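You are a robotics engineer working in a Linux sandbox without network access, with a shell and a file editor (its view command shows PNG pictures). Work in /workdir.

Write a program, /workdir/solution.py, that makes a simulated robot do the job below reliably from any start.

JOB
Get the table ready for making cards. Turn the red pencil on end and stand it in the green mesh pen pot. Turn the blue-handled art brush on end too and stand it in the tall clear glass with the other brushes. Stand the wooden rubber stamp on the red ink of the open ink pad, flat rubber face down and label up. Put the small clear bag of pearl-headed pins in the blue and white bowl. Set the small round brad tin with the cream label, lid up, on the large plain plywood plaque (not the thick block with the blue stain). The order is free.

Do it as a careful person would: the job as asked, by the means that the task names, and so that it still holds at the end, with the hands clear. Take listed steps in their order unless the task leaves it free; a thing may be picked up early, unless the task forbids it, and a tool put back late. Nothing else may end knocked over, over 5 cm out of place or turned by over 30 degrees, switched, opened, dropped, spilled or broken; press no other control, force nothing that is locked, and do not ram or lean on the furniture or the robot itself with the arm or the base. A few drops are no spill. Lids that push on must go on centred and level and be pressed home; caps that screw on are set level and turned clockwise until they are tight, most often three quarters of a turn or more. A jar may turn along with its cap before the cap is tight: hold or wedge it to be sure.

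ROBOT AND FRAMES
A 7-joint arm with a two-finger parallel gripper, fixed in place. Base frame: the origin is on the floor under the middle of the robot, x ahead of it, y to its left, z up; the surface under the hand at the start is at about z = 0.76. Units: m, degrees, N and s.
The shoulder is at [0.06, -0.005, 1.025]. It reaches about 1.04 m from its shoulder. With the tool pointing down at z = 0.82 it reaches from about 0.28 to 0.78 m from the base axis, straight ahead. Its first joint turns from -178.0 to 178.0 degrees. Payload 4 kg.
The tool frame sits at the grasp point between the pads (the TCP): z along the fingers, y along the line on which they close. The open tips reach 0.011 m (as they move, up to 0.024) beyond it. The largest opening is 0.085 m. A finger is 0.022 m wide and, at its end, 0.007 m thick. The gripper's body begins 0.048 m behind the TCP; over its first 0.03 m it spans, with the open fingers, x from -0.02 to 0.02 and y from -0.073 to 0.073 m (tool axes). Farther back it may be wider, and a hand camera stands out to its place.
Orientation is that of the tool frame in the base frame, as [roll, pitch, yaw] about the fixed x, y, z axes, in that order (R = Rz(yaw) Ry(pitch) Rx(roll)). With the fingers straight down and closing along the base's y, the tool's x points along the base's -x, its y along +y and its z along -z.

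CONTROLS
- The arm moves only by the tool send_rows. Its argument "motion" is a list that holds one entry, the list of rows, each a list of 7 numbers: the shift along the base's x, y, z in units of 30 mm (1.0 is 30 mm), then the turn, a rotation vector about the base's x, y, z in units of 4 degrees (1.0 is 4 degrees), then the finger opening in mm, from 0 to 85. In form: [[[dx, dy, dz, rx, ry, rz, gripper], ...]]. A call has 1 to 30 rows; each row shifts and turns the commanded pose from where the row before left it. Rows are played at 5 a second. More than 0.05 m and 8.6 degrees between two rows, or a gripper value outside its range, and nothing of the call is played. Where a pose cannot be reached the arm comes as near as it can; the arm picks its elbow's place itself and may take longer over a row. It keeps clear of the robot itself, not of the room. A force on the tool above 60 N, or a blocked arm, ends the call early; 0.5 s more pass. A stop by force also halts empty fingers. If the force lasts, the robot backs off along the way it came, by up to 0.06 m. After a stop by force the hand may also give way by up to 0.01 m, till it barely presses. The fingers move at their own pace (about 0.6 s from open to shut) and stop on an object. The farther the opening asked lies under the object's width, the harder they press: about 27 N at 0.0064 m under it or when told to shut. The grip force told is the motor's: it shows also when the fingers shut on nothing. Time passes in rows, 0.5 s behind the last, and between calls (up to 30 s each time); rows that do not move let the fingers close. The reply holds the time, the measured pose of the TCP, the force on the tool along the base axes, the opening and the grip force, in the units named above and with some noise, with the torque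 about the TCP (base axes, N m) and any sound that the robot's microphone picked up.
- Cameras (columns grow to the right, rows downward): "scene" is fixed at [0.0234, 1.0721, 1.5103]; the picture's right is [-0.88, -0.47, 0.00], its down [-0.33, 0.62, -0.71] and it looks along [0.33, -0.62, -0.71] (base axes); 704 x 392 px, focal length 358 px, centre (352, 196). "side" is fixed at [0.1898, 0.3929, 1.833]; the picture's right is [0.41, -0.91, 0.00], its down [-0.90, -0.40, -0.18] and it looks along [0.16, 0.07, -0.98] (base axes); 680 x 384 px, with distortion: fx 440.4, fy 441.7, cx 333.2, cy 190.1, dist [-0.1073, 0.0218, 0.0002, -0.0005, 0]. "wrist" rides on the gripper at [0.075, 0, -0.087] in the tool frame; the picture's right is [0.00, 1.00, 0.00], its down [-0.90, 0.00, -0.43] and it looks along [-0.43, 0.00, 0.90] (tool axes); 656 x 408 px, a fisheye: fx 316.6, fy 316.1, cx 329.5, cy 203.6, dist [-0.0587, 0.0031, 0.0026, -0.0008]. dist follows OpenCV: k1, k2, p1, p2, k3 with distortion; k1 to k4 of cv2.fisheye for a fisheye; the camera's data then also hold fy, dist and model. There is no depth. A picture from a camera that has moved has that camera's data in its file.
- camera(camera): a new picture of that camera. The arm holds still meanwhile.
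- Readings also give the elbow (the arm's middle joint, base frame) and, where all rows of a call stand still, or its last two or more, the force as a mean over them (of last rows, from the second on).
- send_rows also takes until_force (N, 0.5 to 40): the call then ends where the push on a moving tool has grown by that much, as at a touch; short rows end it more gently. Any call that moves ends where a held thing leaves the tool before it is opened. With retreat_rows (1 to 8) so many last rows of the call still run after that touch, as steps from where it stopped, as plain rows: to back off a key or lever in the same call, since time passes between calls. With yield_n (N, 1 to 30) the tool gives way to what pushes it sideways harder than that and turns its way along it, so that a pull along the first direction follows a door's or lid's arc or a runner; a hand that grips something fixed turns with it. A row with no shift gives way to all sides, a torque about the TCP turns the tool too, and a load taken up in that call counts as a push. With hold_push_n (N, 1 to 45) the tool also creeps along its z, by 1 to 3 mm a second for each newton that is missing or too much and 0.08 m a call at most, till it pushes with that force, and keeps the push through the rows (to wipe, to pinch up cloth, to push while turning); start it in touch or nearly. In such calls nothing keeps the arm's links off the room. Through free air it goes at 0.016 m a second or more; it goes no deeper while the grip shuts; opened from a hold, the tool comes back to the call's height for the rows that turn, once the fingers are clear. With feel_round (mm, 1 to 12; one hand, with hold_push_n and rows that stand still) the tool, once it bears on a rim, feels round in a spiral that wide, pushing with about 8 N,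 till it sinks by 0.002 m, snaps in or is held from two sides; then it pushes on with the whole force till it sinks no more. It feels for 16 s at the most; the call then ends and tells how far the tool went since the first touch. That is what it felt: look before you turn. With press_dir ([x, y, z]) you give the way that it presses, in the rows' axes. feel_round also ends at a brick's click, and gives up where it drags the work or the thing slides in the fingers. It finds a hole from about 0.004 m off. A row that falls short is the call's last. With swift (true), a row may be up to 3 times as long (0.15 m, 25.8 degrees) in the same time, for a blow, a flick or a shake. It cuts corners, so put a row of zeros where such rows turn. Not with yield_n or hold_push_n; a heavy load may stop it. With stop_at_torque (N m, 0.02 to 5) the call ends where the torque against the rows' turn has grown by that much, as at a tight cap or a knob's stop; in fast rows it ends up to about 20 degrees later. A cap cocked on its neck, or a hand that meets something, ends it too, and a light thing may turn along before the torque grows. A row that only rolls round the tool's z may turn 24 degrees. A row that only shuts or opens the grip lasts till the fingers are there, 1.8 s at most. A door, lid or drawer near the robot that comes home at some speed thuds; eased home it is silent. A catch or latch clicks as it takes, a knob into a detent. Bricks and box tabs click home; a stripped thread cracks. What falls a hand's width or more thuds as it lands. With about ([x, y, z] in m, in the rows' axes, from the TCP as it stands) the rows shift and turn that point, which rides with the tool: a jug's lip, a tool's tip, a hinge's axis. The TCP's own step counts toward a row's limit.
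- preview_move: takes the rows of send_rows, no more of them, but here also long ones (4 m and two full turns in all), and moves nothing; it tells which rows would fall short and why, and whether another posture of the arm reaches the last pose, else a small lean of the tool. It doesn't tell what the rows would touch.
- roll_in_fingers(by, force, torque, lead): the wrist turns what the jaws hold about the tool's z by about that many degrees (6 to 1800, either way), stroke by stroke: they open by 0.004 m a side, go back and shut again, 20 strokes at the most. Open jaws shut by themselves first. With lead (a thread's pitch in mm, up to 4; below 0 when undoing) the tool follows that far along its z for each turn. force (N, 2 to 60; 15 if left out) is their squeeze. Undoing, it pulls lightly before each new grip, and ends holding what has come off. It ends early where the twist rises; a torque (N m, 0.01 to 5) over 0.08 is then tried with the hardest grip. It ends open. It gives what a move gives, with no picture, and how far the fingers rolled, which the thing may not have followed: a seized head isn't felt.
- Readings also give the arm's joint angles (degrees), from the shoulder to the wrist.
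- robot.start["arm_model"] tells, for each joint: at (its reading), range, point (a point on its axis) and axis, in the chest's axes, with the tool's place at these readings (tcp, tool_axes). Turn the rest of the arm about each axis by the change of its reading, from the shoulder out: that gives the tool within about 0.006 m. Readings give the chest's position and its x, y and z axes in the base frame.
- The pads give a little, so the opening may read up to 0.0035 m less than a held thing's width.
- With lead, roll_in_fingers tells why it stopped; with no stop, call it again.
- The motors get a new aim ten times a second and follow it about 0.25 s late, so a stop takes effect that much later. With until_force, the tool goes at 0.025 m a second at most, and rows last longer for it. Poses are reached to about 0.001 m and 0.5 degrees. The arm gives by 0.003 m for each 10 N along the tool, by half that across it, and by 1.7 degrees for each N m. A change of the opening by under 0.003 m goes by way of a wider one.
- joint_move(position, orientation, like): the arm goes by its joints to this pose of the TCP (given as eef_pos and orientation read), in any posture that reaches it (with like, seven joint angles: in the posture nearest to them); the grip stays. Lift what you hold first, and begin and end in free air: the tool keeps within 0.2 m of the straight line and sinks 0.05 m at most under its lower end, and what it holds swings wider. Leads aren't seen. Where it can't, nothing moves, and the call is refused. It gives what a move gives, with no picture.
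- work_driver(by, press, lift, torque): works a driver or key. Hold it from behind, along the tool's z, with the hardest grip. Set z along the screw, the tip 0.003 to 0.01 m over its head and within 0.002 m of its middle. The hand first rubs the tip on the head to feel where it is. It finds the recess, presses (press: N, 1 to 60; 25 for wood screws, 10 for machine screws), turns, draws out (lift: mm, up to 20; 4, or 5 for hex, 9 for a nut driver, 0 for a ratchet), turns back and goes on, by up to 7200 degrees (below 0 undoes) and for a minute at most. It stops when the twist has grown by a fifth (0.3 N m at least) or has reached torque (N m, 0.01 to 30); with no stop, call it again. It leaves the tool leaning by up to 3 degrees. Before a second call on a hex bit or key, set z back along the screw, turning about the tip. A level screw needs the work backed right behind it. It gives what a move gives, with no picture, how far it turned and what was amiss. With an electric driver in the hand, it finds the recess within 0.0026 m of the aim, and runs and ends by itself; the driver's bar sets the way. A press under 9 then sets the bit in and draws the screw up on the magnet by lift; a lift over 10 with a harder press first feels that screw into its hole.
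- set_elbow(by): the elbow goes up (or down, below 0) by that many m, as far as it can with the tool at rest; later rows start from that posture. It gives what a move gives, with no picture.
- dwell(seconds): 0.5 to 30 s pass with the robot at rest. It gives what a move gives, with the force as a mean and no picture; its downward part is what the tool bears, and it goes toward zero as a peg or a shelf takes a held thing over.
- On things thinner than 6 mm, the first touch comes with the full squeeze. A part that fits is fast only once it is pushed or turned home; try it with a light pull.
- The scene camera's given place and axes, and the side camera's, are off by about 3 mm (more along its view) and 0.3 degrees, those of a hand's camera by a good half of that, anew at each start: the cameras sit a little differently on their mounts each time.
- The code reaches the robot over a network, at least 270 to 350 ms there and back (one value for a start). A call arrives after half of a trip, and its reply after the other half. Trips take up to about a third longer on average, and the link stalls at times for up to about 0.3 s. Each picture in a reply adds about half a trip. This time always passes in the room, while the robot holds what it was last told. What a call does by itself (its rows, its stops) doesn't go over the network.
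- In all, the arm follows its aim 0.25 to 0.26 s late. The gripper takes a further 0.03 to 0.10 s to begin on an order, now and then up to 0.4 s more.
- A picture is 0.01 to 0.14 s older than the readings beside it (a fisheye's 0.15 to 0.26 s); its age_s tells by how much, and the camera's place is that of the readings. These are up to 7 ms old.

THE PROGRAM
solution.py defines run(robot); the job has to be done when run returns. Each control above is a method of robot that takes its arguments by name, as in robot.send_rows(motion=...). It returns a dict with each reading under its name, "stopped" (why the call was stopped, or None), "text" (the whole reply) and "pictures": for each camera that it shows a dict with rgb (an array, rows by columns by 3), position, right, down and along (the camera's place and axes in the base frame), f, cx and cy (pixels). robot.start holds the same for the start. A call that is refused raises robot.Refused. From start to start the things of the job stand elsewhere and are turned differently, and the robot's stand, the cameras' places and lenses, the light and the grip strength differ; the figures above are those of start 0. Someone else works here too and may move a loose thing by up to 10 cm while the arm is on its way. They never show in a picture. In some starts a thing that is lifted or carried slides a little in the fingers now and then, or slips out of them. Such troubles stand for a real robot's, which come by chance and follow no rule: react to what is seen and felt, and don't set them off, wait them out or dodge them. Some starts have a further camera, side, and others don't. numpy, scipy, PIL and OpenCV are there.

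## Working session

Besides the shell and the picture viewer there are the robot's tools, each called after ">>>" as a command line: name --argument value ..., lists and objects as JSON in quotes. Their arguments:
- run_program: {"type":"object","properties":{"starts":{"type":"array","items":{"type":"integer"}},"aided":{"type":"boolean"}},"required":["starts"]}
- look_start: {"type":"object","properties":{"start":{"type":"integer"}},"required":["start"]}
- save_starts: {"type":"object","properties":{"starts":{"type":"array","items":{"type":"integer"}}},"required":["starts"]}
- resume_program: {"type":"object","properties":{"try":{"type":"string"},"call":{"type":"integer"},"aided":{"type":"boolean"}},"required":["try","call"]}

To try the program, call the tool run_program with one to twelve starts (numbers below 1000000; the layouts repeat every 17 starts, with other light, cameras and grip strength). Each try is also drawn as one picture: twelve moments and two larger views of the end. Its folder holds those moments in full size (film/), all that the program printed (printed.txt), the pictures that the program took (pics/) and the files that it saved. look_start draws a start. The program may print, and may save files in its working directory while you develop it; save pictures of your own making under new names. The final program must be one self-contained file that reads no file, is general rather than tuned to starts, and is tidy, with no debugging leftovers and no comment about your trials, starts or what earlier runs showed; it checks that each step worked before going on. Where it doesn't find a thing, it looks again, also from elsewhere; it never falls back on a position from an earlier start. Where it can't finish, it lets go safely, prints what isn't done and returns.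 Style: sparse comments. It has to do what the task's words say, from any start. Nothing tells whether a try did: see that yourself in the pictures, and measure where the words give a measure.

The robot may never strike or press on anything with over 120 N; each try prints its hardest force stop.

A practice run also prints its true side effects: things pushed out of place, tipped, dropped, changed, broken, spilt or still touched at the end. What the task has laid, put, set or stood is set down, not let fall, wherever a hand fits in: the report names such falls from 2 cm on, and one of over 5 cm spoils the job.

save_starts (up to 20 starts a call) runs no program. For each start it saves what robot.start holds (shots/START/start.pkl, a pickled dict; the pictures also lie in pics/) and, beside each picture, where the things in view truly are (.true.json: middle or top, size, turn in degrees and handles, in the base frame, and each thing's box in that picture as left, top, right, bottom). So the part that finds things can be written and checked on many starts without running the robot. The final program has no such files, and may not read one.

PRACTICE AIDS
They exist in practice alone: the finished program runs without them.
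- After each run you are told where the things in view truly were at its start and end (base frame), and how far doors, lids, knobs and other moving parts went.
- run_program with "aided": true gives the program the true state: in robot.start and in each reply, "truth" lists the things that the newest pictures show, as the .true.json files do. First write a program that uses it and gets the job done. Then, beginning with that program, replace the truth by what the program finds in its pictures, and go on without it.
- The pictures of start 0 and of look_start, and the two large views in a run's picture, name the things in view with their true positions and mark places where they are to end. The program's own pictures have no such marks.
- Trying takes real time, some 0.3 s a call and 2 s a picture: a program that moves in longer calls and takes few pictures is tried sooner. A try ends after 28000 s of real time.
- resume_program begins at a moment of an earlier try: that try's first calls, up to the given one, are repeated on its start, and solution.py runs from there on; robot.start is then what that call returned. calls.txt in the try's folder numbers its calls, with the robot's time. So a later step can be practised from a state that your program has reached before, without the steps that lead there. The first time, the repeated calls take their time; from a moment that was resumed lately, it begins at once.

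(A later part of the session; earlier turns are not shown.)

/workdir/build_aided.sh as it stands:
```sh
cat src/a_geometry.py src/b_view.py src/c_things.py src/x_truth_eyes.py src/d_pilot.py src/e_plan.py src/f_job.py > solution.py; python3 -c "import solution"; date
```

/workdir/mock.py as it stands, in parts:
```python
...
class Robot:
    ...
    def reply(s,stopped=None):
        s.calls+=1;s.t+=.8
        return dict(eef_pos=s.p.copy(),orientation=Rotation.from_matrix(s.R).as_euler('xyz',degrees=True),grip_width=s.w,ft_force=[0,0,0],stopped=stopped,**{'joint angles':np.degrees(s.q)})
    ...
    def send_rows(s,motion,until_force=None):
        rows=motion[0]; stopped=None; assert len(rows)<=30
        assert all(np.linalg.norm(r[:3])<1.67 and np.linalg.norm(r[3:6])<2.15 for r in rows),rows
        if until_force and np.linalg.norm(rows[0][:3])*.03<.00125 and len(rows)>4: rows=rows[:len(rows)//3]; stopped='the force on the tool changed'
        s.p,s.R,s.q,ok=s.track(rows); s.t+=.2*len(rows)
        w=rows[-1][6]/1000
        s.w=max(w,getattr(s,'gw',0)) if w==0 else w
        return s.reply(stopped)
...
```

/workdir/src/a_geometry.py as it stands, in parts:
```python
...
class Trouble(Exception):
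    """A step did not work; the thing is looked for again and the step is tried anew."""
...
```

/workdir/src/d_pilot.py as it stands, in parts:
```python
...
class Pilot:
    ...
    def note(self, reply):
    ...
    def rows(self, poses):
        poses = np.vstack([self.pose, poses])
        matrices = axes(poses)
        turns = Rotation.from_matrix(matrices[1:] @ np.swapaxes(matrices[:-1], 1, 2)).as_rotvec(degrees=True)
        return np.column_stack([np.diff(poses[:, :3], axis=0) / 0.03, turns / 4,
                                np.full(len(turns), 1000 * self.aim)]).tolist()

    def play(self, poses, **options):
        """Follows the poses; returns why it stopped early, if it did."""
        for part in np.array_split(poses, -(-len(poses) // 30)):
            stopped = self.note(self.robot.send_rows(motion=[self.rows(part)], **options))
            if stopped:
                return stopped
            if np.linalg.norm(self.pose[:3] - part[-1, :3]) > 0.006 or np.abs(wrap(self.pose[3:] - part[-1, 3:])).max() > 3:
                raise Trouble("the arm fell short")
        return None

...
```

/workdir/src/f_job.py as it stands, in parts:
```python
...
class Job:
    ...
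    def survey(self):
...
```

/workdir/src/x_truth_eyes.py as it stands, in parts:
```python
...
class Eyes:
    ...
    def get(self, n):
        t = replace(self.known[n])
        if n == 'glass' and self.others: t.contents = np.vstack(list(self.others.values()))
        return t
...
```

```bash
cd /workdir && cat src/f_job.py mock.py layouts.py mont.py
```

```text
# ---------------------------------------------------------------- the job

def viewpoint(camera, head, tilt=28.0):
    return pose_with(CAMERA, np.array(camera, float), head, tilt)


SURVEY = [viewpoint((0.34, 0.58, 1.25), 35, 32), viewpoint((0.34, 0.24, 1.25), 5, 32), viewpoint((0.37, -0.08, 1.25), -5, 32),
          viewpoint((0.58, 0.06, 1.25), 0, 32), viewpoint((0.55, 0.44, 1.25), 25, 32)]


class Job:
    def __init__(self, robot):
        self.pilot = Pilot(robot)
        self.eyes = Eyes(robot, self.pilot)
        self.things = {}
        self.hold = None

    # -- getting about

    def obstacles(self, *but):
        points = [thing.points() for name, thing in self.things.items() if name not in but]
        return cKDTree(np.vstack(points + [np.zeros((1, 3))]))

    def travel(self, goal, then=()):
        """Goes to the goal clear of all known things, in a posture that also reaches the poses in `then`."""
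        pilot, hold = self.pilot, self.hold
        balls = np.vstack([hand_balls(hold.width), hold.balls()]) if hold else hand_balls(pilot.aim)
        room = Room(balls, self.obstacles(hold and hold.name))
        asked = Counter()
        for route in room.routes(pilot.pose, pilot.near(goal)):
            way = round(route[-1][3])
            if asked[way] == 3 or pilot.arm.postures([np.array(route)])[2].min() < 0:
                continue
            asked[way] += 1
            if pilot.reaches(route[1:] + [np.r_[p[:3], way + wrap(p[3] - way), p[4:]] for p in then]):
                return pilot.follow(sampled(route, *((0.03, 6.0) if hold else (0.045, 8.0))))
        for leave, arrive, posture in islice(room.swings(pilot.arm, pilot.pose, pilot.q, goal, then), 4):
            pilot.move(leave, step=0.04)
            if pilot.jump(arrive, posture):
                return pilot.move(goal, step=0.04)
        raise Trouble("no clear way there")

    def rate(self, options, name, target=None, hold=None):
        """Keeps the options that are in reach and leave the hand room, the best first."""
        arm = self.pilot.arm
        _, postures, rooms = arm.postures(np.swapaxes([option.poses for option in options], 0, 1))
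        others = self.obstacles(name, target)
        own = cKDTree(self.things[target].points()) if target in ("bowl", "glass", "pot") else None
        far = max(thing.at[0] for thing in self.things.values())
        kept = []
        for option, room, forearm in zip(options, rooms, arm.forearm(postures)):
            if room < 3:
                continue
            balls = hand_balls(option.opening)
            gap = min(clearance(option.poses, balls, others).min(), others.query(forearm)[0].min() - 0.06)
            close = clearance(sampled(option.poses, 0.03), balls, own).min() if own else 1.0
            if name in LENGTH and hold:
                way_in = sampled(option.poses[:3], 0.01)
                gap = min(gap, clearance(way_in, hold.balls(), own).min(), clearance(option.poses[:1], hold.balls(), others)[0])
            if gap < 0.003 or close < -0.006:
                continue
            beyond = max(0, to_base(option.poses[-1], balls[:, :3])[:, 0].max() - far)
            cost = max(0, 15 - room) / 6 + 100 * max(0, 0.025 - gap) + 200 * max(0, 0.015 - close) + 10 * beyond
            kept.append(replace(option, cost=option.cost + cost))
        return sorted(kept, key=lambda option: option.cost)

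    def ways_to_place(self, hold):
        target = self.things[PLACE[hold.name]]
        return self.rate(placings(hold, target), hold.name, target.name, hold)

    def best_grip(self, thing):
        """The grip that serves best both for taking the thing and for bringing it to its place."""
        best, tried = None, set()
        for grip in self.rate(grips(thing), thing.name):
            if best and grip.cost > best.cost:
                break
            kind = (round(grip.poses[-1, 4]), grip.width)
            if kind in tried:
                continue
            tried.add(kind)
            ways = self.ways_to_place(Hold.taking(thing, grip.poses[-1], grip.width))
            if ways and (best is None or grip.cost + ways[0].cost < best.cost):
                best = replace(grip, cost=grip.cost + ways[0].cost)
        return best

    # -- looking

    def survey(self):
        pilot = self.pilot
        pilot.fingers(0.0)
        pilot.jump(SURVEY[0], pilot.arm.postures([SURVEY[0][None]])[0][0])
        views = [self.eyes.look()]
        for pose in SURVEY[1:]:
            self.travel(pose)
            views.append(self.eyes.look())
        self.things = self.eyes.find_all(views)

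    def refresh(self, name, *views):
        found = self.eyes.locate(self.things[name], views or [self.eyes.look()])
        if found is None:
            raise Trouble(f"the {name} is not where it was")
        moved = np.linalg.norm(found.at - self.things[name].at)
        self.things[name] = found
        return moved

    def inspect(self, name):
        thing = self.things[name]
        height = TABLE + (0.42 if name == "glass" else 0.26)
        options = []
        for back, tilt in ((0.02, 28), (0.07, 38), (0.13, 48)):
            for turn in (0, -35, 35):
                for more in (0, 0.07, 0.14):
                    head = outward(thing.at) + turn
                    pose = viewpoint(np.r_[(thing.at - back * level(head))[:2], height + more], head, tilt)
                    options.append(Option(pose[None], self.pilot.aim, 8 * back + abs(turn) / 60 + 10 * more))
        options = self.rate(options, None)
        if not options:
            raise Trouble(f"no place to look at the {name} from")
        self.travel(options[0].poses[0])
        self.refresh(name)

    def study_glass(self):
        views = []
        glass = self.things["glass"]
        head = outward(glass.at)
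        for back, aside in ((0.03, -0.1), (0.15, 0.0), (0.03, 0.1)):
            camera = glass.at - back * level(head) + aside * level(head + 90) + 0.45 * UP
            self.travel(viewpoint(camera, head, 38))
            views.append(self.eyes.look())
        self.refresh("glass", *views)

    # -- taking and setting down

    def take(self, name, grip):
        pilot, before = self.pilot, self.things[name]
        pilot.aim = OPEN if grip.opening > 0.04 else 0.06
        self.travel(grip.poses[0], grip.poses[1:])
        if self.refresh(name) > 0.015:
            raise Trouble(f"the {name} has been moved")
        thing = self.things[name]
        held = Hold.taking(before, grip.poses[-1], grip.width)
        pose = held.pose_for(np.zeros(3), thing.at, spin(thing.yaw))
        pilot.aim = grip.opening
        pilot.move(above(pose, 0.015, 0.015), step=0.02)
        if name in LENGTH:
            pilot.feel(shifted(pose, 0.003 * UP), 6.0)
            touched = pilot.feel(shifted(pose, -0.006 * UP), 3.0, 0.0012)
            print('touch', name, touched, (pilot.pose - pose).round(4), pilot.force)
            pilot.move(shifted(pilot.pose, 0.0008 * UP))
        elif pilot.feel(pose, 6.0):
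            raise Trouble(f"the fingers met something over the {name}")
        pilot.fingers(0.0, 4)
        print('width', name, pilot.width, pilot.force, 'tilt', pilot.pose[4])
        if abs(pilot.width - grip.width) > (0.005 if name != "bag" else 0.02):
            raise Trouble(f"the fingers missed the {name}")
        self.hold = Hold.taking(thing, pilot.pose, grip.width)
        self.hold.at[1] = held.at[1]
        pilot.move(shifted(pilot.pose, 0.012 * UP), step=0.006)
        pilot.move(shifted(pilot.pose, 0.04 * UP), step=0.015)
        self.eyes.look()

    def release(self, option):
        pilot, hold = self.pilot, self.hold
        pilot.fingers(option.opening, 4)
        self.hold = None
        matrix = axes(pilot.pose) @ hold.matrix
        self.things[hold.name] = Thing(hold.name, to_base(pilot.pose, hold.at[None])[0], bearing(matrix[:, 0]))

    def set_down(self, option):
        pilot = self.pilot
        pilot.move(option.poses[1], step=0.015)
        touched = pilot.feel(shifted(option.poses[2], 0.004 * UP), 4.0) or pilot.feel(shifted(option.poses[2], -0.012 * UP), 3.0, 0.0012)
        print('set', self.hold.name, touched, (pilot.pose - pilot.near(option.poses[2])).round(4), pilot.force)
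        self.release(option)
        pilot.move(above(pilot.pose, 0.01, 0.02), above(pilot.pose, 0.04, 0.07), step=0.015)

    def stand(self, option):
        pilot, hold = self.pilot, self.hold
        holder = self.things[PLACE[hold.name]]
        pilot.move(*option.poses[1:3], step=0.015)
        self.eyes.look()
        if pilot.feel(option.poses[3], 3.0):
            raise Trouble(f"the {hold.name} met something at the mouth of the {holder.name}")
        self.eyes.look()
        touched = pilot.feel(shifted(option.poses[4], 0.008 * UP), 3.0) or pilot.feel(shifted(option.poses[4], -0.012 * UP), 2.5, 0.0012)
        print('stand', hold.name, touched, (pilot.pose - pilot.near(option.poses[4])).round(4), pilot.force)
        self.eyes.look(); self.eyes.robot.camera(camera='scene')
        body = to_base(pilot.pose, hold.place(SHAPE[hold.name]))
        self.release(option)
        pilot.move(above(pilot.pose, 0.03, 0.0), above(pilot.pose, 0.07, 0.03), step=0.012)
        del self.things[hold.name]
        holder.contents = np.vstack([holder.contents, body - holder.at])

    def deliver(self, name):
        target = PLACE[name]
        for again in range(3):
            ways = self.ways_to_place(self.hold)
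            if not ways:
                raise Trouble(f"no way to bring the {name} to the {target}")
            self.travel(ways[0].poses[0], ways[0].poses[1:])
            if self.refresh(target) < 0.004:
                break
        print('way', ways[0].poses[-1].round(3), round(ways[0].cost, 2), np.degrees(self.pilot.q).round())
        (self.stand if name in LENGTH else self.set_down)(ways[0])
        self.eyes.look()

    def shift(self, name, limit):
        """Lays a thing down on a free spot where a better grip than `limit` can be had."""
        thing, others = self.things[name], self.obstacles(name)
        spots = []
        for dx, dy in product(np.arange(-0.24, 0.25, 0.06), repeat=2):
            for turn in range(-180, 180, 30):
                moved = replace(thing, at=thing.at + [dx, dy, 0], yaw=thing.yaw + turn)
                if self.eyes.bare(moved) and others.query(moved.points())[0].min() > 0.03:
                    spots.append((4 * np.hypot(dx, dy) + abs(turn) / 200, moved))
        firsts = self.rate(grips(thing, flat=True), name)[:4]
        for _, moved in sorted(spots, key=lambda spot: spot[0])[:150]:
            good = [grip for grip in self.rate(grips(moved), name) if grip.cost < 0.8]
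            if not good:
                continue
            for first in firsts:
                ways = self.rate(settings(Hold.taking(thing, first.poses[-1], first.width), moved.at, [moved.yaw]), name)
                second = ways and ways[0].cost < 2.5 and self.best_grip(moved)
                if second and second.cost < limit:
                    self.take(name, first)
                    way = settings(self.hold, moved.at, [moved.yaw])[0]
                    self.travel(way.poses[0], way.poses[1:])
                    self.set_down(way)
                    return True
        return False

    def do(self, name):
        if name == "brush":
            self.study_glass()
        self.inspect(name)
        grip = self.best_grip(self.things[name])
        fair = 5.5 if name == "bag" else 4.0
        if (grip is None or grip.cost > fair) and self.shift(name, grip.cost - 1 if grip else np.inf):
            print('shift', name, grip and grip.cost)
            self.inspect(name)
            grip = self.best_grip(self.things[name])
        if grip is None:
            raise Trouble(f"no grip on the {name}")
        print('grip', name, grip.poses[-1].round(3), round(grip.cost, 2))
        self.take(name, grip)
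        self.deliver(name)


def run(robot):
    job = Job(robot)
    job.survey()
    for name in PLACE:
        for attempt in range(3):
            try:
                job.do(name)
                break
            except Trouble as trouble:
                print(f"{name}: {trouble}")
                job.eyes.look(); robot.camera(camera='scene')
                job.pilot.fingers(OPEN)
                job.hold = None
                job.pilot.move(shifted(job.pilot.pose, 0.08 * UP))
                job.eyes.look()
                job.eyes.update(job.things)
    job.survey()
import sys,time,pickle,traceback,io,contextlib
import numpy as np
from layouts import layout
src=''.join(open('src/'+f).read() for f in ['a_geometry.py','b_view.py','c_things.py','d_pilot.py','e_plan.py','f_job.py'])
open('/tmp/mocksol.py','w').write(src); sys.path.insert(0,'/tmp'); import mocksol as S
from mocksol import *
np.set_printoptions(suppress=True,precision=3,linewidth=200)
def world(s):
    rng=np.random.default_rng(s); L=layout(s)
    W={n:Thing(n,np.array([v[0],v[1],TABLE]),v[2]) for n,v in L.items()}
    edge=W['tin'].at[0]-.415
    if s>=17:
        for n in W:
            if n=='tin': continue
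            for k in range(200):
                t=replace(W[n],at=W[n].at+np.r_[rng.uniform(-.06,.06,2),0],yaw=rng.uniform(-180,180))
                o=cKDTree(np.vstack([W[m].points() for m in W if m!=n])[:,:2])
                if o.query(t.points()[:,:2])[0].min()>.02 and t.at[0]>edge+.02 and np.linalg.norm(t.at[:2]-SHOULDER[:2])<(.91 if n=='bowl' else .86): W[n]=t;break
    c=[]
    for a,r,l in ((50,.0212,3),(19,.0206,6),(95,.0204,5)):
        d=np.sin(np.radians(l))*level(W['glass'].yaw+a)+np.cos(np.radians(l))*UP; m=r*level(W['glass'].yaw+(a if a!=95 else 132))+.126*UP
        c.append(line(m-.1125*d,m+.1125*d))
    W['glass'].contents=np.vstack(c)
    return W,edge
class MEyes:
    def __init__(s,robot,pilot): s.r=robot; s.robot=robot
    def look(s): s.r.pics+=1
    def find_all(s,v): return {n:replace(t) for n,t in s.r.W.items()}
    def locate(s,t,v): return replace(s.r.job.things[t.name])
    def update(s,t): pass
    def bare(s,t):
        p=t.points(); return p[:,0].min()>s.r.edge+.02 and p[:,0].max()<s.r.edge+.33 and p[:,1].min()>-.2 and p[:,1].max()<.8
S.Eyes=MEyes
class Robot:
    class Refused(Exception): pass
    def __init__(s,k):
        s.start=pickle.load(open(f'shots/{k%17}/start.pkl','rb')); s.W,s.edge=world(k); s.arm=Arm(s.start); s.q=np.radians(s.start['joint angles']); s.w=OPEN
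        s.pics=0;s.t=0;s.calls=0;s.jumps=0;s.prev=0
        p,R,_,_=s.arm.forward(s.q[None]); s.p,s.R=p[0],R[0]
    def reply(s,stopped=None):
        s.calls+=1;s.t+=.8
        return dict(eef_pos=s.p.copy(),orientation=Rotation.from_matrix(s.R).as_euler('xyz',degrees=True),grip_width=s.w,ft_force=[0,0,0],stopped=stopped,**{'joint angles':np.degrees(s.q)})
    def track(s,rows):
        p,R,q=s.p,s.R,s.q
        for r in rows:
            r=np.array(r); n=int(max(1,np.linalg.norm(r[:3])/1.7,np.linalg.norm(r[3:6])/2.2)+.99)
            for i in range(n):
                p2=p+r[:3]*.03/n; R2=Rotation.from_rotvec(r[3:6]*4/n,degrees=True).as_matrix()@R
                q2,room=s.arm.solve(pose_of(p2,R2)[None],q[None],6)
                if room[0]==-1: q2,room=s.arm.solve(pose_of(p2,R2)[None],q2,15)
                if room[0]==-1: return p,R,q,False
                p,R,q=p2,R2,q2[0]
        return p,R,q,True
    def preview_move(s,motion):
        assert len(motion[0])<=30; s.t+=.3; s.prev+=1
        return dict(text='ok' if s.track(motion[0])[3] else 'would fall short')
    def send_rows(s,motion,until_force=None):
        rows=motion[0]; stopped=None; assert len(rows)<=30
        assert all(np.linalg.norm(r[:3])<1.67 and np.linalg.norm(r[3:6])<2.15 for r in rows),rows
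        if until_force and np.linalg.norm(rows[0][:3])*.03<.00125 and len(rows)>4: rows=rows[:len(rows)//3]; stopped='the force on the tool changed'
        s.p,s.R,s.q,ok=s.track(rows); s.t+=.2*len(rows)
        w=rows[-1][6]/1000
        s.w=max(w,getattr(s,'gw',0)) if w==0 else w
        return s.reply(stopped)
    def joint_move(s,position,orientation,like):
        R=Rotation.from_euler('xyz',orientation,degrees=True).as_matrix(); q,room=s.arm.solve(pose_of(position,R)[None],np.radians(like)[None])
        if room[0]==-1: raise s.Refused('no')
        s.p,s.R,s.q=np.array(position),R,q[0]; s.t+=4; s.jumps+=1; return s.reply()
    def camera(s,camera): pass
def one(k,verbose=False):
    r=Robot(k); out=io.StringIO(); t0=time.time(); bad=[]
    with contextlib.redirect_stdout(sys.stdout if verbose else out):
        job=Job(r); r.job=job; take=job.take
        def tk(name,grip): r.gw=grip.width; take(name,grip)
        job.take=tk
        job.survey()
        for n in PLACE:
            try: job.do(n)
            except Trouble as e:
                bad.append(f'{n}: {e}'); job.hold=None; job.pilot.fingers(OPEN); job.pilot.move(shifted(job.pilot.pose,.08*UP))
                if verbose: traceback.print_exc()
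    o=out.getvalue().splitlines()
    print(k,f't={r.t:.0f} calls={r.calls} prev={r.prev} pics={r.pics} jumps={r.jumps-1} cpu={time.time()-t0:.0f}',[l.split()[1] for l in o if l.startswith('shift')],[l.split()[1][:2]+l.split()[-1] for l in o if l.startswith('grip')],bad,flush=True)
if __name__=='__main__':
    a=sys.argv[1:]
    if len(a)==1: one(int(a[0]),True)
    else:
        from multiprocessing import Pool
        Pool(2).map(one,range(int(a[0]),int(a[1])),1)
import pickle,json,glob,numpy as np
NAMES = {"rubber stamp": "stamp", "ink pad": "pad", "round brad tin": "tin", "plywood plaque": "plaque", "bag of pearl pins": "bag",
         "cereal bowl": "bowl", "art brush": "brush", "tall glass": "glass", "pencil": "pencil", "pen pot": "pot"}
def parse(things,L=None):
    L={} if L is None else L
    for t in things:
        n=NAMES.get(t['name'])
        if not n or (n=='pad' and 'top' not in t): continue
        c=t.get('centre',t.get('top'))
        if n=='brush' and t['tilt']>60 and c[2]>.85: continue
        L[n]=(c[0],c[1],t['yaw'],c[2],t.get('tilt',0))
    return L
def layout(s):
    L={}
    for f in glob.glob(f'/workdir/shots/{s%17}/pics/*.true.json'): parse(json.load(open(f))['things'],L)
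    return L
if __name__=='__main__':
    A=[layout(s) for s in range(17)]
    for n in NAMES.values():
        P=np.array([[L[n][0]-L['tin'][0]+.606,L[n][1]-L['tin'][1]+.572] for L in A]); Q=np.array([L[n][:2] for L in A])
        r=np.hypot(Q[:,0]-.06,Q[:,1])
        print(n,P.min(0).round(2),P.max(0).round(2),'r',r.min().round(2),r.max().round(2))
import cv2,numpy as np,sys
# mont.py out cols scale files...
out,cols,sc=sys.argv[1],int(sys.argv[2]),float(sys.argv[3])
ims=[]
for f in sys.argv[4:]:
    im=cv2.imread(f); im=cv2.resize(im,None,fx=sc,fy=sc,interpolation=cv2.INTER_CUBIC if sc>1 else cv2.INTER_AREA)
    cv2.putText(im,'/'.join(f.split('/')[-3::2])[:-4],(5,15),0,0.45,(0,255,255),1); ims.append(im)
H=max(i.shape[0] for i in ims);W=max(i.shape[1] for i in ims)
ims=[cv2.copyMakeBorder(i,0,H-i.shape[0],0,W-i.shape[1],0) for i in ims]
while len(ims)%cols: ims.append(ims[0]*0)
cv2.imwrite(out,np.vstack([np.hstack(ims[i:i+cols]) for i in range(0,len(ims),cols)]))
```

```bash
cd /workdir && export OMP_NUM_THREADS=1 OPENBLAS_NUM_THREADS=1 && sh build_aided.sh && python3 mock.py 6 2>&1 | tail -30
```

```text
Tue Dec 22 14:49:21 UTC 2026
                                        ~~~~^^^^^^^^^^^
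  File "/tmp/mocksol.py", line 752, in take
    self.travel(grip.poses[0], grip.poses[1:])
    ~~~~~~~~~~~^^^^^^^^^^^^^^^^^^^^^^^^^^^^^^^
  File "/tmp/mocksol.py", line 656, in travel
    raise Trouble("no clear way there")
mocksol.Trouble: no clear way there
grip stamp [ 0.442  0.31   0.793 63.    15.     0.   ] 0.57
width stamp 0.032 [0 0 0] tilt 14.999999999999996
way [  0.616   0.273   0.807 -41.     15.      0.   ] 0.57 [ 44.  47.  22.  68.  -2.  61. -70.]
set stamp the force on the tool changed [ 0.     0.    -0.001  0.     0.     0.   ] [0 0 0]
grip tin [ 0.605  0.521  0.783 43.713 15.     0.   ] 0.0
width tin 0.071 [0 0 0] tilt 14.999999999999996
way [ 0.229  0.531  0.792 72.377 15.     0.   ] 0.0 [68. 34. -7. 97.  7. 35. -6.]
set tin the force on the tool changed [ 0.     0.    -0.001  0.     0.     0.   ] [0 0 0]
grip bag [  0.432   0.549   0.792 414.     22.      0.   ] 4.59
width bag 0.06 [0 0 0] tilt 21.999999999999993
way [ 0.361  0.818  0.815 69.82  34.     0.   ] 4.37 [69. 64. -2. 37.  2. 45. -1.]
set bag the force on the tool changed [ 0.     0.    -0.001  0.    -0.    -0.   ] [0 0 0]
touch brush the force on the tool changed [0.    0.    0.001 0.    0.    0.   ] [0 0 0]
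width brush 0.008 [0 0 0] tilt -0.0
set brush the force on the tool changed [ 0.     0.    -0.001  0.    -0.     0.   ] [0 0 0]
shift brush None
grip brush [  0.343   0.272   0.783 133.     55.      0.   ] 1.16
touch brush the force on the tool changed [ 0.     0.     0.001  0.    -0.    -0.   ] [0 0 0]
width brush 0.008 [0 0 0] tilt 54.999999999999986
way [  0.637   0.186   0.962 155.897 -37.24    5.733] 0.94 [ 73.  31.  73.  60. 172. -80. -39.]
stand brush the force on the tool changed [0.    0.    0.002 0.    0.    0.   ] [0 0 0]
grip pencil [  0.222   0.256   0.786 265.     48.      0.   ] 0.28
6 t=187 calls=84 prev=33 pics=35 jumps=1 cpu=8 [] [] ['pencil: no clear way there']
```

>>> run_program --starts '[1,2]' --aided true

```text
start 1: the program crashed; ended at 22 s after 11 calls; force stops 0; side effects: none; picture: runs/007_start1/film.png
truly, at the start (base frame, m): pencil middle [0.249, 0.319, 0.764], turned 161.0 degrees; pen pot middle [0.463, 0.382, 0.809], turned 179.0 degrees; art brush middle [0.394, 0.182, 0.765], turned 85.0 degrees; tall glass middle [0.53, 0.155, 0.835], turned -138.0 degrees; rubber stamp middle [0.635, 0.406, 0.774], turned 28.0 degrees; ink pad top [0.762, 0.323, 0.774], turned -58.0 degrees; bag of pearl pins middle [0.494, 0.523, 0.783], turned 30.0 degrees; cereal bowl middle [0.406, 0.78, 0.79], turned -169.0 degrees; round brad tin middle [0.606, 0.522, 0.769], turned -138.0 degrees; plywood plaque middle [0.213, 0.427, 0.764], turned 86.0 degrees; art brush middle [0.519, 0.137, 0.886], turned -120.0 degrees; art brush middle [0.531, 0.133, 0.886], turned -89.0 degrees; art brush middle [0.55, 0.153, 0.884], turned -44.0 degrees
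truly, at the end (base frame, m): pencil middle [0.249, 0.319, 0.764], turned 161.0 degrees; pen pot middle [0.463, 0.382, 0.809], turned 179.0 degrees; art brush middle [0.394, 0.182, 0.765], turned 85.0 degrees; tall glass middle [0.53, 0.155, 0.835], turned -138.0 degrees; rubber stamp middle [0.635, 0.406, 0.774], turned 28.0 degrees; ink pad top [0.762, 0.323, 0.774], turned -58.0 degrees; bag of pearl pins middle [0.494, 0.523, 0.783], turned 30.0 degrees; cereal bowl middle [0.406, 0.78, 0.79], turned -169.0 degrees; round brad tin middle [0.606, 0.522, 0.769], turned -138.0 degrees; plywood plaque middle [0.213, 0.427, 0.764], turned 86.0 degrees; art brush middle [0.531, 0.133, 0.886], turned -89.0 degrees; art brush middle [0.519, 0.137, 0.886], turned -120.0 degrees; art brush middle [0.55, 0.153, 0.884], turned -44.0 degrees; grey mount board middle [0.595, 0.05, 0.761], turned -97.0 degrees; cream mount board middle [0.5, 0.05, 0.761], turned -81.0 degrees; leather offcut middle [0.701, 0.079, 0.761], turned -70.0 degrees
Traceback (most recent call last):
  File "solution.py", line 904, in run
    job.survey()
    ~~~~~~~~~~^^
  File "solution.py", line 747, in survey
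    self.travel(pose)
    ~~~~~~~~~~~^^^^^^
  File "solution.py", line 689, in travel
    return pilot.follow(sampled(route, *((0.03, 6.0) if hold else (0.045, 8.0))))
           ~~~~~~~~~~~~^^^^^^^^^^^^^^^^^^^^^^^^^^^^^^^^^^^^^^^^^^^^^^^^^^^^^^^^^^
  File "solution.py", line 495, in follow
    stopped = self.play(poses)
  File "solution.py", line 486, in play
    raise Trouble("the arm fell short")
<run_path>.Trouble: the arm fell short

start 2: the program ran to its end; ended at 449 s after 262 calls; force stops 0; side effects: none; picture: runs/007_start2/film.png
truly, at the start (base frame, m): pencil middle [0.294, 0.394, 0.764], turned -28.0 degrees; pen pot middle [0.448, 0.391, 0.809], turned -117.0 degrees; art brush middle [0.303, 0.161, 0.765], turned -80.0 degrees; tall glass middle [0.537, 0.112, 0.835], turned 9.0 degrees; rubber stamp middle [0.441, 0.209, 0.774], turned 2.0 degrees; ink pad top [0.613, 0.294, 0.774], turned -135.0 degrees; bag of pearl pins middle [0.463, 0.573, 0.783], turned -80.0 degrees; cereal bowl middle [0.381, 0.771, 0.79], turned 63.0 degrees; round brad tin middle [0.606, 0.472, 0.769], turned -138.0 degrees; plywood plaque middle [0.369, 0.538, 0.764], turned -94.0 degrees; art brush middle [0.521, 0.124, 0.884], turned 103.0 degrees; art brush middle [0.548, 0.13, 0.886], turned 58.0 degrees; art brush middle [0.556, 0.121, 0.886], turned 27.0 degrees; ink pad middle [0.639, 0.269, 0.768], turned -135.0 degrees
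truly, at the end (base frame, m): pencil middle [0.458, 0.283, 0.764], turned 123.0 degrees; pen pot middle [0.448, 0.391, 0.809], turned -117.0 degrees; art brush middle [0.533, 0.092, 0.885], turned -106.0 degrees; tall glass middle [0.537, 0.112, 0.835], turned 9.0 degrees; rubber stamp middle [0.614, 0.293, 0.788], turned -135.0 degrees; ink pad top [0.613, 0.294, 0.774], turned -135.0 degrees; bag of pearl pins middle [0.378, 0.769, 0.804], turned -22.0 degrees; cereal bowl middle [0.381, 0.771, 0.79], turned 63.0 degrees; round brad tin middle [0.37, 0.538, 0.778], turned -118.0 degrees; plywood plaque middle [0.369, 0.538, 0.764], turned -94.0 degrees; yarn pompom middle [0.804, 0.472, 0.917], turned -91.0 degrees; art brush middle [0.548, 0.13, 0.886], turned 58.0 degrees; art brush middle [0.521, 0.124, 0.884], turned 103.0 degrees; art brush middle [0.556, 0.121, 0.886], turned 27.0 degrees; brad tin lid middle [0.37, 0.538, 0.786], turned -118.0 degrees; right chest handle middle [0.855, 0.45, 0.895], turned to 70.0 degrees (shut -50.0, open 78.0)
truly, parts that move: right chest handle turns from -50 (shut) to 78 (open) degrees: 70 at the start, 70 to 70 on the way, 70 at the end; charm organiser right clip turns from 0 (shut) to 100 (open) degrees: -0 at the start, -0 to -0 on the way, -0 at the end
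00] 0.69 [122. -50.  41.  92.  58.  95. 148.]
stand brush stopped in row 12: the force on the tool changed by as much as was asked; the commanded pose now lies on the row's line, as far along as the tool got [ 0.0015 -0.0006  0.0006 -0.2209  0.0155 -0.1771] [-0.1  0.1  0.5]
grip pencil [  0.237   0.424   0.786 -28.     48.      0.   ] 0.08
touch pencil stopped in row 6: the force on the tool changed by as much as was asked; the commanded pose now lies on the row's line, as far along as the tool got [ 0.001  -0.0001 -0.0017  0.      0.1     0.    ] [0.2 1.  1.1]
width pencil 0.0075 [ 0.  -0.2  0.9] tilt 48.099999999999994
pencil: the arm fell short
touch pencil stopped in row 7: the force on the tool changed by as much as was asked; the commanded pose now lies on the row's line, as far along as the tool got [ 0.0003 -0.0005 -0.002   0.2     0.      0.1   ] [ 0.1 -0.5  0.1]
width pencil 0.0067 [0.3 0.1 0.3] tilt 0.19999999999998755
set pencil stopped in row 5: the force on the tool changed by as much as was asked; the commanded pose now lies on the row's line, as far along as the tool got [-4.e-04  7.e-04  2.e-04 -4.e-01  0.e+00 -1.e-01] [-0.1  1.2  0.5]
shift pencil None
grip pencil [3.59e-01 2.82e-01 7.86e-01 3.01e+02 4.80e+01 0.00e+00] 0.28
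touch pencil stopped in row 8: the force on the tool changed by as much as was asked; the commanded pose now lies on the row's line, as far along as the tool got [-0.0011  0.0013 -0.0017  0.4     0.2    -0.5   ] [-0.6 -0.6  0.1]
width pencil 0.0066 [-0.5  0.3 -0.5] tilt 48.20000000000001
pencil: the arm fell short
touch pencil stopped in row 7: the force on the tool changed by as much as was asked; the commanded pose now lies on the row's line, as far along as the tool got [-0.0002  0.0009 -0.0019 -0.1    -0.1     0.    ] [ 0.  -0.2  0.6]
width pencil 0.0066 [-0.9  0.6  2.6] tilt -0.1000000000000065
set pencil stopped in row 8: the force on the tool changed by as much as was asked; the commanded pose now lies on the row's line, as far along as the tool got [-0.0007 -0.0008  0.0001 -0.      0.     -0.1   ] [-0.5  0.6  0.4]
shift pencil None
grip pencil [  0.359   0.275   0.786 -68.     48.      0.   ] 0.57
touch pencil stopped in row 5: the force on the tool changed by as much as was asked; the commanded pose now lies on the row's line, as far along as the tool got [-3.0e-04 -1.0e-04 -1.7e-03  0.0e+00  1.0e-01  2.0e-01] [0.  1.4 1.7]
width pencil 0.0075 [-1.2  0.4 -0.2] tilt 48.00000000000001
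pencil: the arm fell short
```

```bash
cd /workdir && cat runs/007_start1/calls.txt | cut -c1-400; ls runs/007_start1 runs/007_start2; cat runs/007_start2/printed.txt | cut -c1-260; sed -n 150,200p runs/007_start2/calls.txt | cut -c1-200
```

```text
1 1.3 s send_rows
2 11.7 s joint_move
3 12.0 s camera
4 12.6 s preview_move
5 15.2 s send_rows
6 15.6 s camera
7 16.1 s preview_move
8 18.6 s send_rows
9 18.9 s camera
10 19.4 s preview_move
11 21.8 s send_rows
runs/007_start1:
calls.txt
film
film.png
pics
printed.txt
solution.py
views.json

runs/007_start2:
calls.txt
film
film.png
pics
printed.txt
solution.py
views.json
grip stamp [ 0.438  0.209  0.793  2.    15.     0.   ] 0.5
width stamp 0.0 [0.3 1.  0.2] tilt 15.099999999999989
stamp: the fingers missed the stamp
grip stamp [4.47e-01 1.22e-01 7.91e-01 1.76e+02 0.00e+00 0.00e+00] 2.08
width stamp 0.0318 [ 0.1 -0.3  0.5] tilt -0.2000000000000003
way [ 0.612  0.292  0.804 44.9   -0.2    0.2  ] 0.77 [ 18.  53. -24.  57.  20.  74.   6.]
set stamp stopped in row 6: the force on the tool changed by as much as was asked; the commanded pose now lies on the row's line, as far along as the tool got [ 1.2e-03 -1.0e-04  1.0e-04 -1.0e-01  1.0e-01 -2.0e-01] [0.5 0.2 0.1]
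grip tin [ 0.605  0.471  0.783 40.842 15.     0.   ] 0.33
width tin 0.0723 [-0.2 -0.2  2.2] tilt 14.800000000000008
way [ 0.368  0.537  0.794 60.129 14.8    0.2  ] 0.0 [ 49.  42. -19.  83.  19.  43. -14.]
set tin stopped in row 5: the force on the tool changed by as much as was asked; the commanded pose now lies on the row's line, as far along as the tool got [-0.0004  0.001  -0.0001 -0.0291 -0.      0.1   ] [-0.4 -0.9  1.5]
grip bag [ 0.474  0.575  0.791 10.    15.     0.   ] 1.98
width bag 0.0598 [ 0.1 -0.5 -0.2] tilt 14.900000000000015
way [ 0.383  0.776  0.821 67.396 26.9    0.   ] 1.83 [ 64.  65. -13.  32.  14.  57.  -5.]
set bag stopped in row 8: the force on the tool changed by as much as was asked; the commanded pose now lies on the row's line, as far along as the tool got [-4.00e-04  1.00e-04  1.00e-04  4.04e-01 -2.00e-01 -2.00e-01] [ 1.1 -0.3  1. ]
grip brush [3.17e-01 8.40e-02 7.84e-01 1.00e+02 5.50e+01 0.00e+00] 0.89
touch brush stopped in row 7: the force on the tool changed by as much as was asked; the commanded pose now lies on the row's line, as far along as the tool got [ 4.0e-04 -0.0e+00 -1.5e-03 -3.0e-01  1.0e-01  5.0e-01] [0.1 0.5 0.3]
width brush 0.0067 [-0.6 -0.2  0.2] tilt 55.099999999999994
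way [ 5.21000e-01  7.90000e-02  9.62000e-01 -1.52379e+02 -3.74160e+01
 -5.42300e+00] 0.69 [122. -50.  41.  92.  58.  95. 148.]
stand brush stopped in row 12: the force on the tool changed by as much as was asked; the commanded pose now lies on the row's line, as far along as the tool got [ 0.0015 -0.0006  0.0006 -0.2209  0.0155 -0.1771] [-0.1  0.1  0.5]
grip pencil [  0.237   0.424   0.786 -28.     48.      0.   ] 0.08
touch pencil stopped in row 6: the force on the tool changed by as much as was asked; the commanded pose now lies on the row's line, as far along as the tool got [ 0.001  -0.0001 -0.0017  0.      0.1     0.    ] [0.2 1.  1.1]
width pencil 0.0075 [ 0.  -0.2  0.9] tilt 48.099999999999994
pencil: the arm fell short
touch pencil stopped in row 7: the force on the tool changed by as much as was asked; the commanded pose now lies on the row's line, as far along as the tool got [ 0.0003 -0.0005 -0.002   0.2     0.      0.1   ] [ 0.1 -0.5  0.1]
width pencil 0.0067 [0.3 0.1 0.3] tilt 0.19999999999998755
set pencil stopped in row 5: the force on the tool changed by as much as was asked; the commanded pose now lies on the row's line, as far along as the tool got [-4.e-04  7.e-04  2.e-04 -4.e-01  0.e+00 -1.e-01] [-0.1  1.2  0.5]
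shift pencil None
grip pencil [3.59e-01 2.82e-01 7.86e-01 3.01e+02 4.80e+01 0.00e+00] 0.28
touch pencil stopped in row 8: the force on the tool changed by as much as was asked; the commanded pose now lies on the row's line, as far along as the tool got [-0.0011  0.0013 -0.0017  0.4     0.2    -0.5   ] [-0.6 -0.6  0.1]
width pencil 0.0066 [-0.5  0.3 -0.5] tilt 48.20000000000001
pencil: the arm fell short
touch pencil stopped in row 7: the force on the tool changed by as much as was asked; the commanded pose now lies on the row's line, as far along as the tool got [-0.0002  0.0009 -0.0019 -0.1    -0.1     0.    ] [ 0.  -0.2  0.6]
width pencil 0.0066 [-0.9  0.6  2.6] tilt -0.1000000000000065
set pencil stopped in row 8: the force on the tool changed by as much as was asked; the commanded pose now lies on the row's line, as far along as the tool got [-0.0007 -0.0008  0.0001 -0.      0.     -0.1   ] [-0.5  0.6  0.4]
shift pencil None
grip pencil [  0.359   0.275   0.786 -68.     48.      0.   ] 0.57
touch pencil stopped in row 5: the force on the tool changed by as much as was asked; the commanded pose now lies on the row's line, as far along as the tool got [-3.0e-04 -1.0e-04 -1.7e-03  0.0e+00  1.0e-01  2.0e-01] [0.  1.4 1.7]
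width pencil 0.0075 [-1.2  0.4 -0.2] tilt 48.00000000000001
pencil: the arm fell short
150 252.3 s preview_move
151 257.1 s send_rows
152 262.9 s send_rows
153 263.2 s camera
154 263.7 s camera
155 265.4 s send_rows
156 266.9 s send_rows
157 267.3 s camera
158 267.9 s preview_move
159 273.7 s send_rows
160 274.1 s camera
161 275.3 s preview_move
162 279.6 s send_rows
163 279.9 s camera
164 281.6 s send_rows
165 283.8 s send_rows
166 286.1 s send_rows
167 287.2 s send_rows
168 289.7 s send_rows
169 291.2 s send_rows
170 292.6 s send_rows
171 293.0 s camera
172 293.8 s preview_move
173 295.4 s send_rows
174 297.1 s send_rows
175 299.0 s send_rows
176 300.9 s send_rows
177 302.9 s send_rows
178 305.4 s send_rows
179 306.1 s preview_move
180 311.1 s send_rows
181 311.4 s camera
182 312.4 s preview_move
183 317.2 s send_rows
184 317.5 s camera
185 319.4 s send_rows
186 321.5 s send_rows
187 324.1 s send_rows
188 325.1 s send_rows
189 327.6 s send_rows
190 329.1 s send_rows
191 330.6 s send_rows
192 331.0 s camera
193 331.8 s preview_move
194 336.2 s send_rows
195 341.1 s send_rows
196 341.5 s camera
197 342.0 s camera
198 343.8 s send_rows
199 345.4 s send_rows
200 345.8 s camera
```

View /workdir/runs/007_start2/film.png

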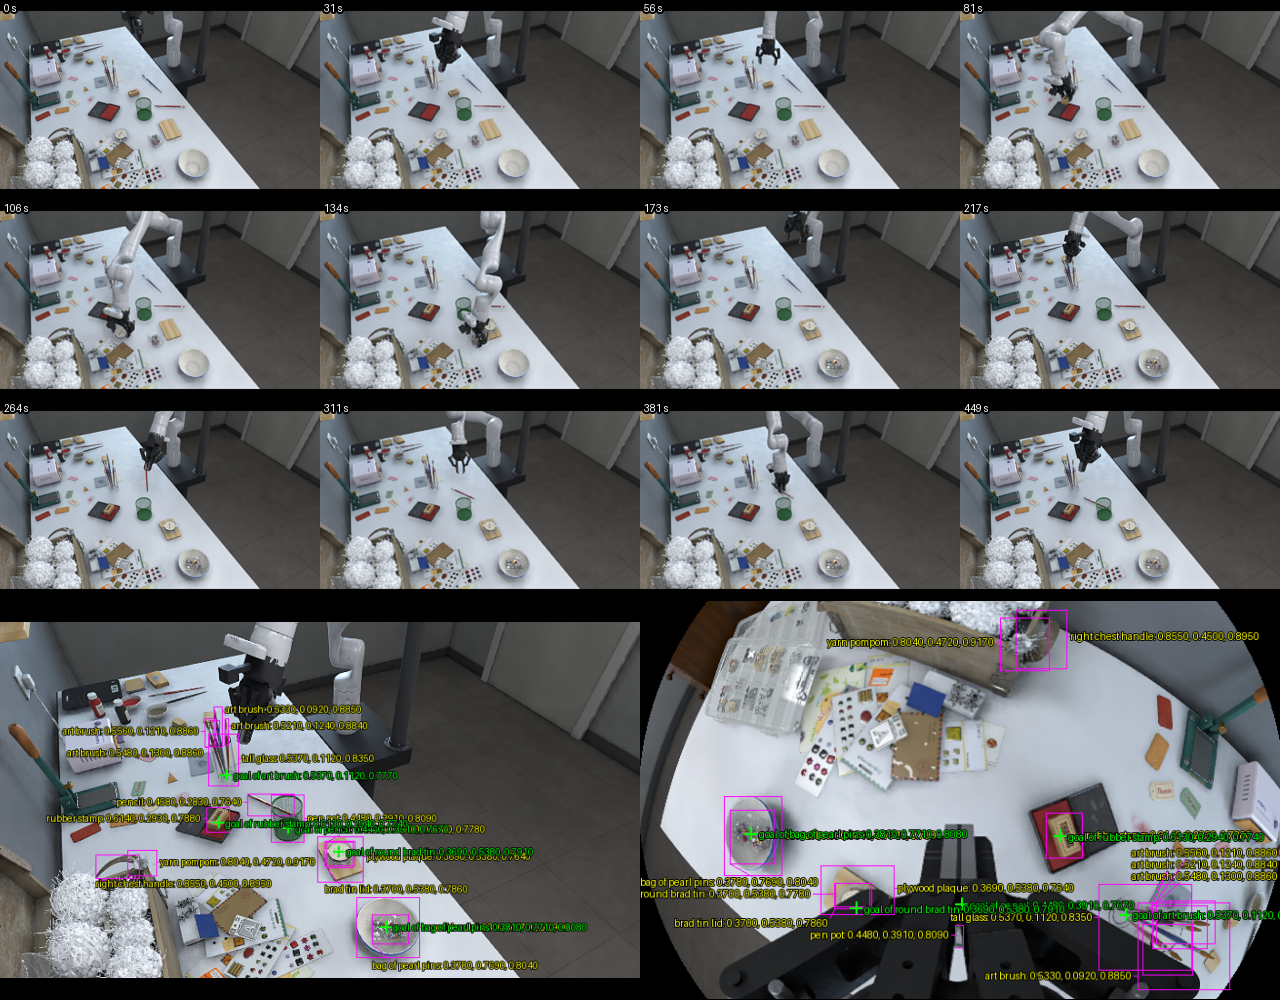

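```bash
cd /workdir && python3 - <<'E'
import json,numpy as np
V=json.load(open('runs/007_start2/views.json'))
for i,v in enumerate(V[:14]):
    print(i,np.round(v['pose'],3),[ (t.get('centre')) for t in v['truth'] if t['name']=='rubber stamp'])
E
python3 - <<'E'
import re
s=open('/workdir/src/d_pilot.py').read()
s=s.replace('''            stopped = self.note(self.robot.send_rows(motion=[self.rows(part)], **options))
''','''            reply = self.robot.send_rows(motion=[self.rows(part)], **options)
            stopped = self.note(reply)
''').replace('''                raise Trouble("the arm fell short")''','''                print('DBG', len(part), part[-1].round(4), self.pose.round(4), reply['text'])
                raise Trouble("the arm fell short")''')
open('/workdir/src/d_pilot.py','w').write(s)
E
cat > src/x_probe.py <<'E'
def run(robot):
    job = Job(robot)
    try: job.survey()
    except Trouble as t: print(t)
    print(robot.dwell(seconds=1)['text'])
E
cat src/a_geometry.py src/b_view.py src/c_things.py src/x_truth_eyes.py src/d_pilot.py src/e_plan.py src/f_job.py src/x_probe.py > solution.py
```

```text
0 [ 0.326  0.57   1.136 35.2   31.7    0.   ] [[0.441, 0.209, 0.774]]
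1 [ 0.321  0.239  1.136  4.7   32.2    0.2  ] [[0.441, 0.209, 0.774]]
2 [ 0.356 -0.082  1.136 -5.    32.1    0.   ] [[0.441, 0.209, 0.774]]
3 [ 0.562  0.062  1.138  0.1   31.8   -0.3  ] [[0.441, 0.209, 0.774]]
4 [ 0.534  0.432  1.138 24.9   32.1   -0.1  ] [[0.441, 0.209, 0.774]]
5 [ 0.396  0.217  0.91  -6.1   27.9    0.3  ] [[0.441, 0.209, 0.774]]
6 [ 0.426  0.209  0.882  2.2   15.1   -0.2  ] [[0.441, 0.209, 0.774]]
7 [ 0.44   0.207  0.793  1.9   15.1    0.2  ] [[0.447, 0.122, 0.774]]
8 [ 0.439  0.206  0.873  2.    15.2    0.2  ] [[0.447, 0.122, 0.774]]
9 [ 0.42   0.084  0.905 52.4   28.     0.   ] [[0.447, 0.122, 0.774]]
10 [ 4.480e-01  1.220e-01  8.860e-01  1.761e+02 -3.000e-01  2.000e-01] [[0.447, 0.122, 0.774]]
11 [ 4.47e-01  1.21e-01  8.40e-01  1.76e+02 -2.00e-01  2.00e-01] [[0.446, 0.121, 0.824]]
12 [ 0.61   0.293  0.886 44.9   -0.1    0.   ] [[0.611, 0.294, 0.869]]
13 [ 0.612  0.293  0.916 44.9   -0.1    0.1  ] [[0.614, 0.293, 0.788]]
```

>>> run_program --starts '[1]' --aided true

```text
start 1: the program ran to its end; ended at 24 s after 12 calls; force stops 0; side effects: none; picture: runs/008_start1/film.png
truly, at the start (base frame, m): pencil middle [0.249, 0.319, 0.764], turned 161.0 degrees; pen pot middle [0.463, 0.382, 0.809], turned 179.0 degrees; art brush middle [0.394, 0.182, 0.765], turned 85.0 degrees; tall glass middle [0.53, 0.155, 0.835], turned -138.0 degrees; rubber stamp middle [0.635, 0.406, 0.774], turned 28.0 degrees; ink pad top [0.762, 0.323, 0.774], turned -58.0 degrees; bag of pearl pins middle [0.494, 0.523, 0.783], turned 30.0 degrees; cereal bowl middle [0.406, 0.78, 0.79], turned -169.0 degrees; round brad tin middle [0.606, 0.522, 0.769], turned -138.0 degrees; plywood plaque middle [0.213, 0.427, 0.764], turned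 86.0 degrees; art brush middle [0.519, 0.137, 0.886], turned -120.0 degrees; art brush middle [0.531, 0.133, 0.886], turned -89.0 degrees; art brush middle [0.55, 0.153, 0.884], turned -44.0 degrees
truly, at the end (base frame, m): pencil middle [0.249, 0.319, 0.764], turned 161.0 degrees; pen pot middle [0.463, 0.382, 0.809], turned 179.0 degrees; art brush middle [0.394, 0.182, 0.765], turned 85.0 degrees; tall glass middle [0.53, 0.155, 0.835], turned -138.0 degrees; rubber stamp middle [0.635, 0.406, 0.774], turned 28.0 degrees; ink pad top [0.762, 0.323, 0.774], turned -58.0 degrees; bag of pearl pins middle [0.494, 0.523, 0.783], turned 30.0 degrees; cereal bowl middle [0.406, 0.78, 0.79], turned -169.0 degrees; round brad tin middle [0.606, 0.522, 0.769], turned -138.0 degrees; plywood plaque middle [0.213, 0.427, 0.764], turned 86.0 degrees; art brush middle [0.531, 0.133, 0.886], turned -89.0 degrees; art brush middle [0.519, 0.137, 0.886], turned -120.0 degrees; art brush middle [0.55, 0.153, 0.884], turned -44.0 degrees; grey mount board middle [0.595, 0.05, 0.761], turned -97.0 degrees; cream mount board middle [0.5, 0.05, 0.761], turned -81.0 degrees; leather offcut middle [0.701, 0.079, 0.761], turned -70.0 degrees
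DBG 6 [ 0.5625  0.06    1.1365  0.     32.      0.    ] [ 0.5616  0.0668  1.1383  0.2    32.     -0.2   ] time_s: 22.3
eef_pos: [0.5616, 0.0668, 1.1383]
orientation: [179.8, -32.0, 0.2]
ft_force: [-0.1, -0.4, 1.2]
moment: [0.02, 0.01, -0.01]
grip_width: 0.0
grasp_force: 15.1
joint angles: [120.7, -14.8, 95.2, 95.0, 31.7, 56.0, -32.9]
elbow: [0.1221, -0.0803, 1.4328]
joints allow a turn about the tool's z of: [160.0, -240.0]
chest position: [-0.0001, -0.0002, 1.0249]
chest axes: [[1.0, 0.0, 0.0], [0.0, 1.0, 0.0], [0.0, 0.0, 1.0]]
the arm fell short
time_s: 24.2
eef_pos: [0.5615, 0.0665, 1.1379]
orientation: [179.9, -32.1, 0.2]
ft_force: [-0.1, 0.2, -0.1]
mean force: [0.07, 0.08, -0.02]
moment: [0.02, 0.0, -0.01]
grip_width: 0.0
grasp_force: 14.5
joint angles: [120.3, -14.7, 94.9, 95.2, 31.6, 55.7, -32.8]
elbow: [0.123, -0.0811, 1.433]
chest position: [-0.0001, -0.0002, 1.0249]
chest axes: [[1.0, 0.0, 0.0], [0.0, 1.0, 0.0], [0.0, 0.0, 1.0]]
```

```bash
cd /workdir && cat > solution.py <<'E'
def run(robot):
    def go(rows, tag, **k):
        r = robot.send_rows(motion=[[list(x)+[85] for x in rows]], **k)
        print(tag, r['time_s'], r['eef_pos'], r['orientation'], r['stopped'], [l for l in r['text'].splitlines() if 'short' in l or 'row' in l])
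        return r
    print(robot.start['eef_pos'])
    go([[0,-1.5,0,0,0,0]]*6, 'y -0.27')
    go([[0]*6], 'still')
    go([[0,1.5,0,0,0,0]]*6, 'y +0.27')
    go([[0]*6], 'still')
    go([[0,-1.5,0,0,0,0]]*6+[[0]*6], 'y -0.27 with still')
    go([[0]*6], 'still')
    go([[1.5,0,0,0,0,0]]*14, 'x +0.63')
    go([[0]*6], 'still')
    go([[-1.5,0,0,0,0,0]]*4, 'x -0.18')
    go([[0]*6], 'still')
    go([[-1.5,0,0,0,0,0]]*4, 'x -0.18')
    go([[0]*6], 'still')
    go([[0,0,0,0,0,2]]*30, 'yaw +240')
    go([[0]*6], 'still')
    go([[0,0,0,0,0,2]]*30, 'yaw +240')
    go([[0]*6], 'still')
    go([[0,0,0,0,0,-2]]*5, 'yaw -40')
    go([[0]*6], 'still')
E
```

```text
(no output)
```

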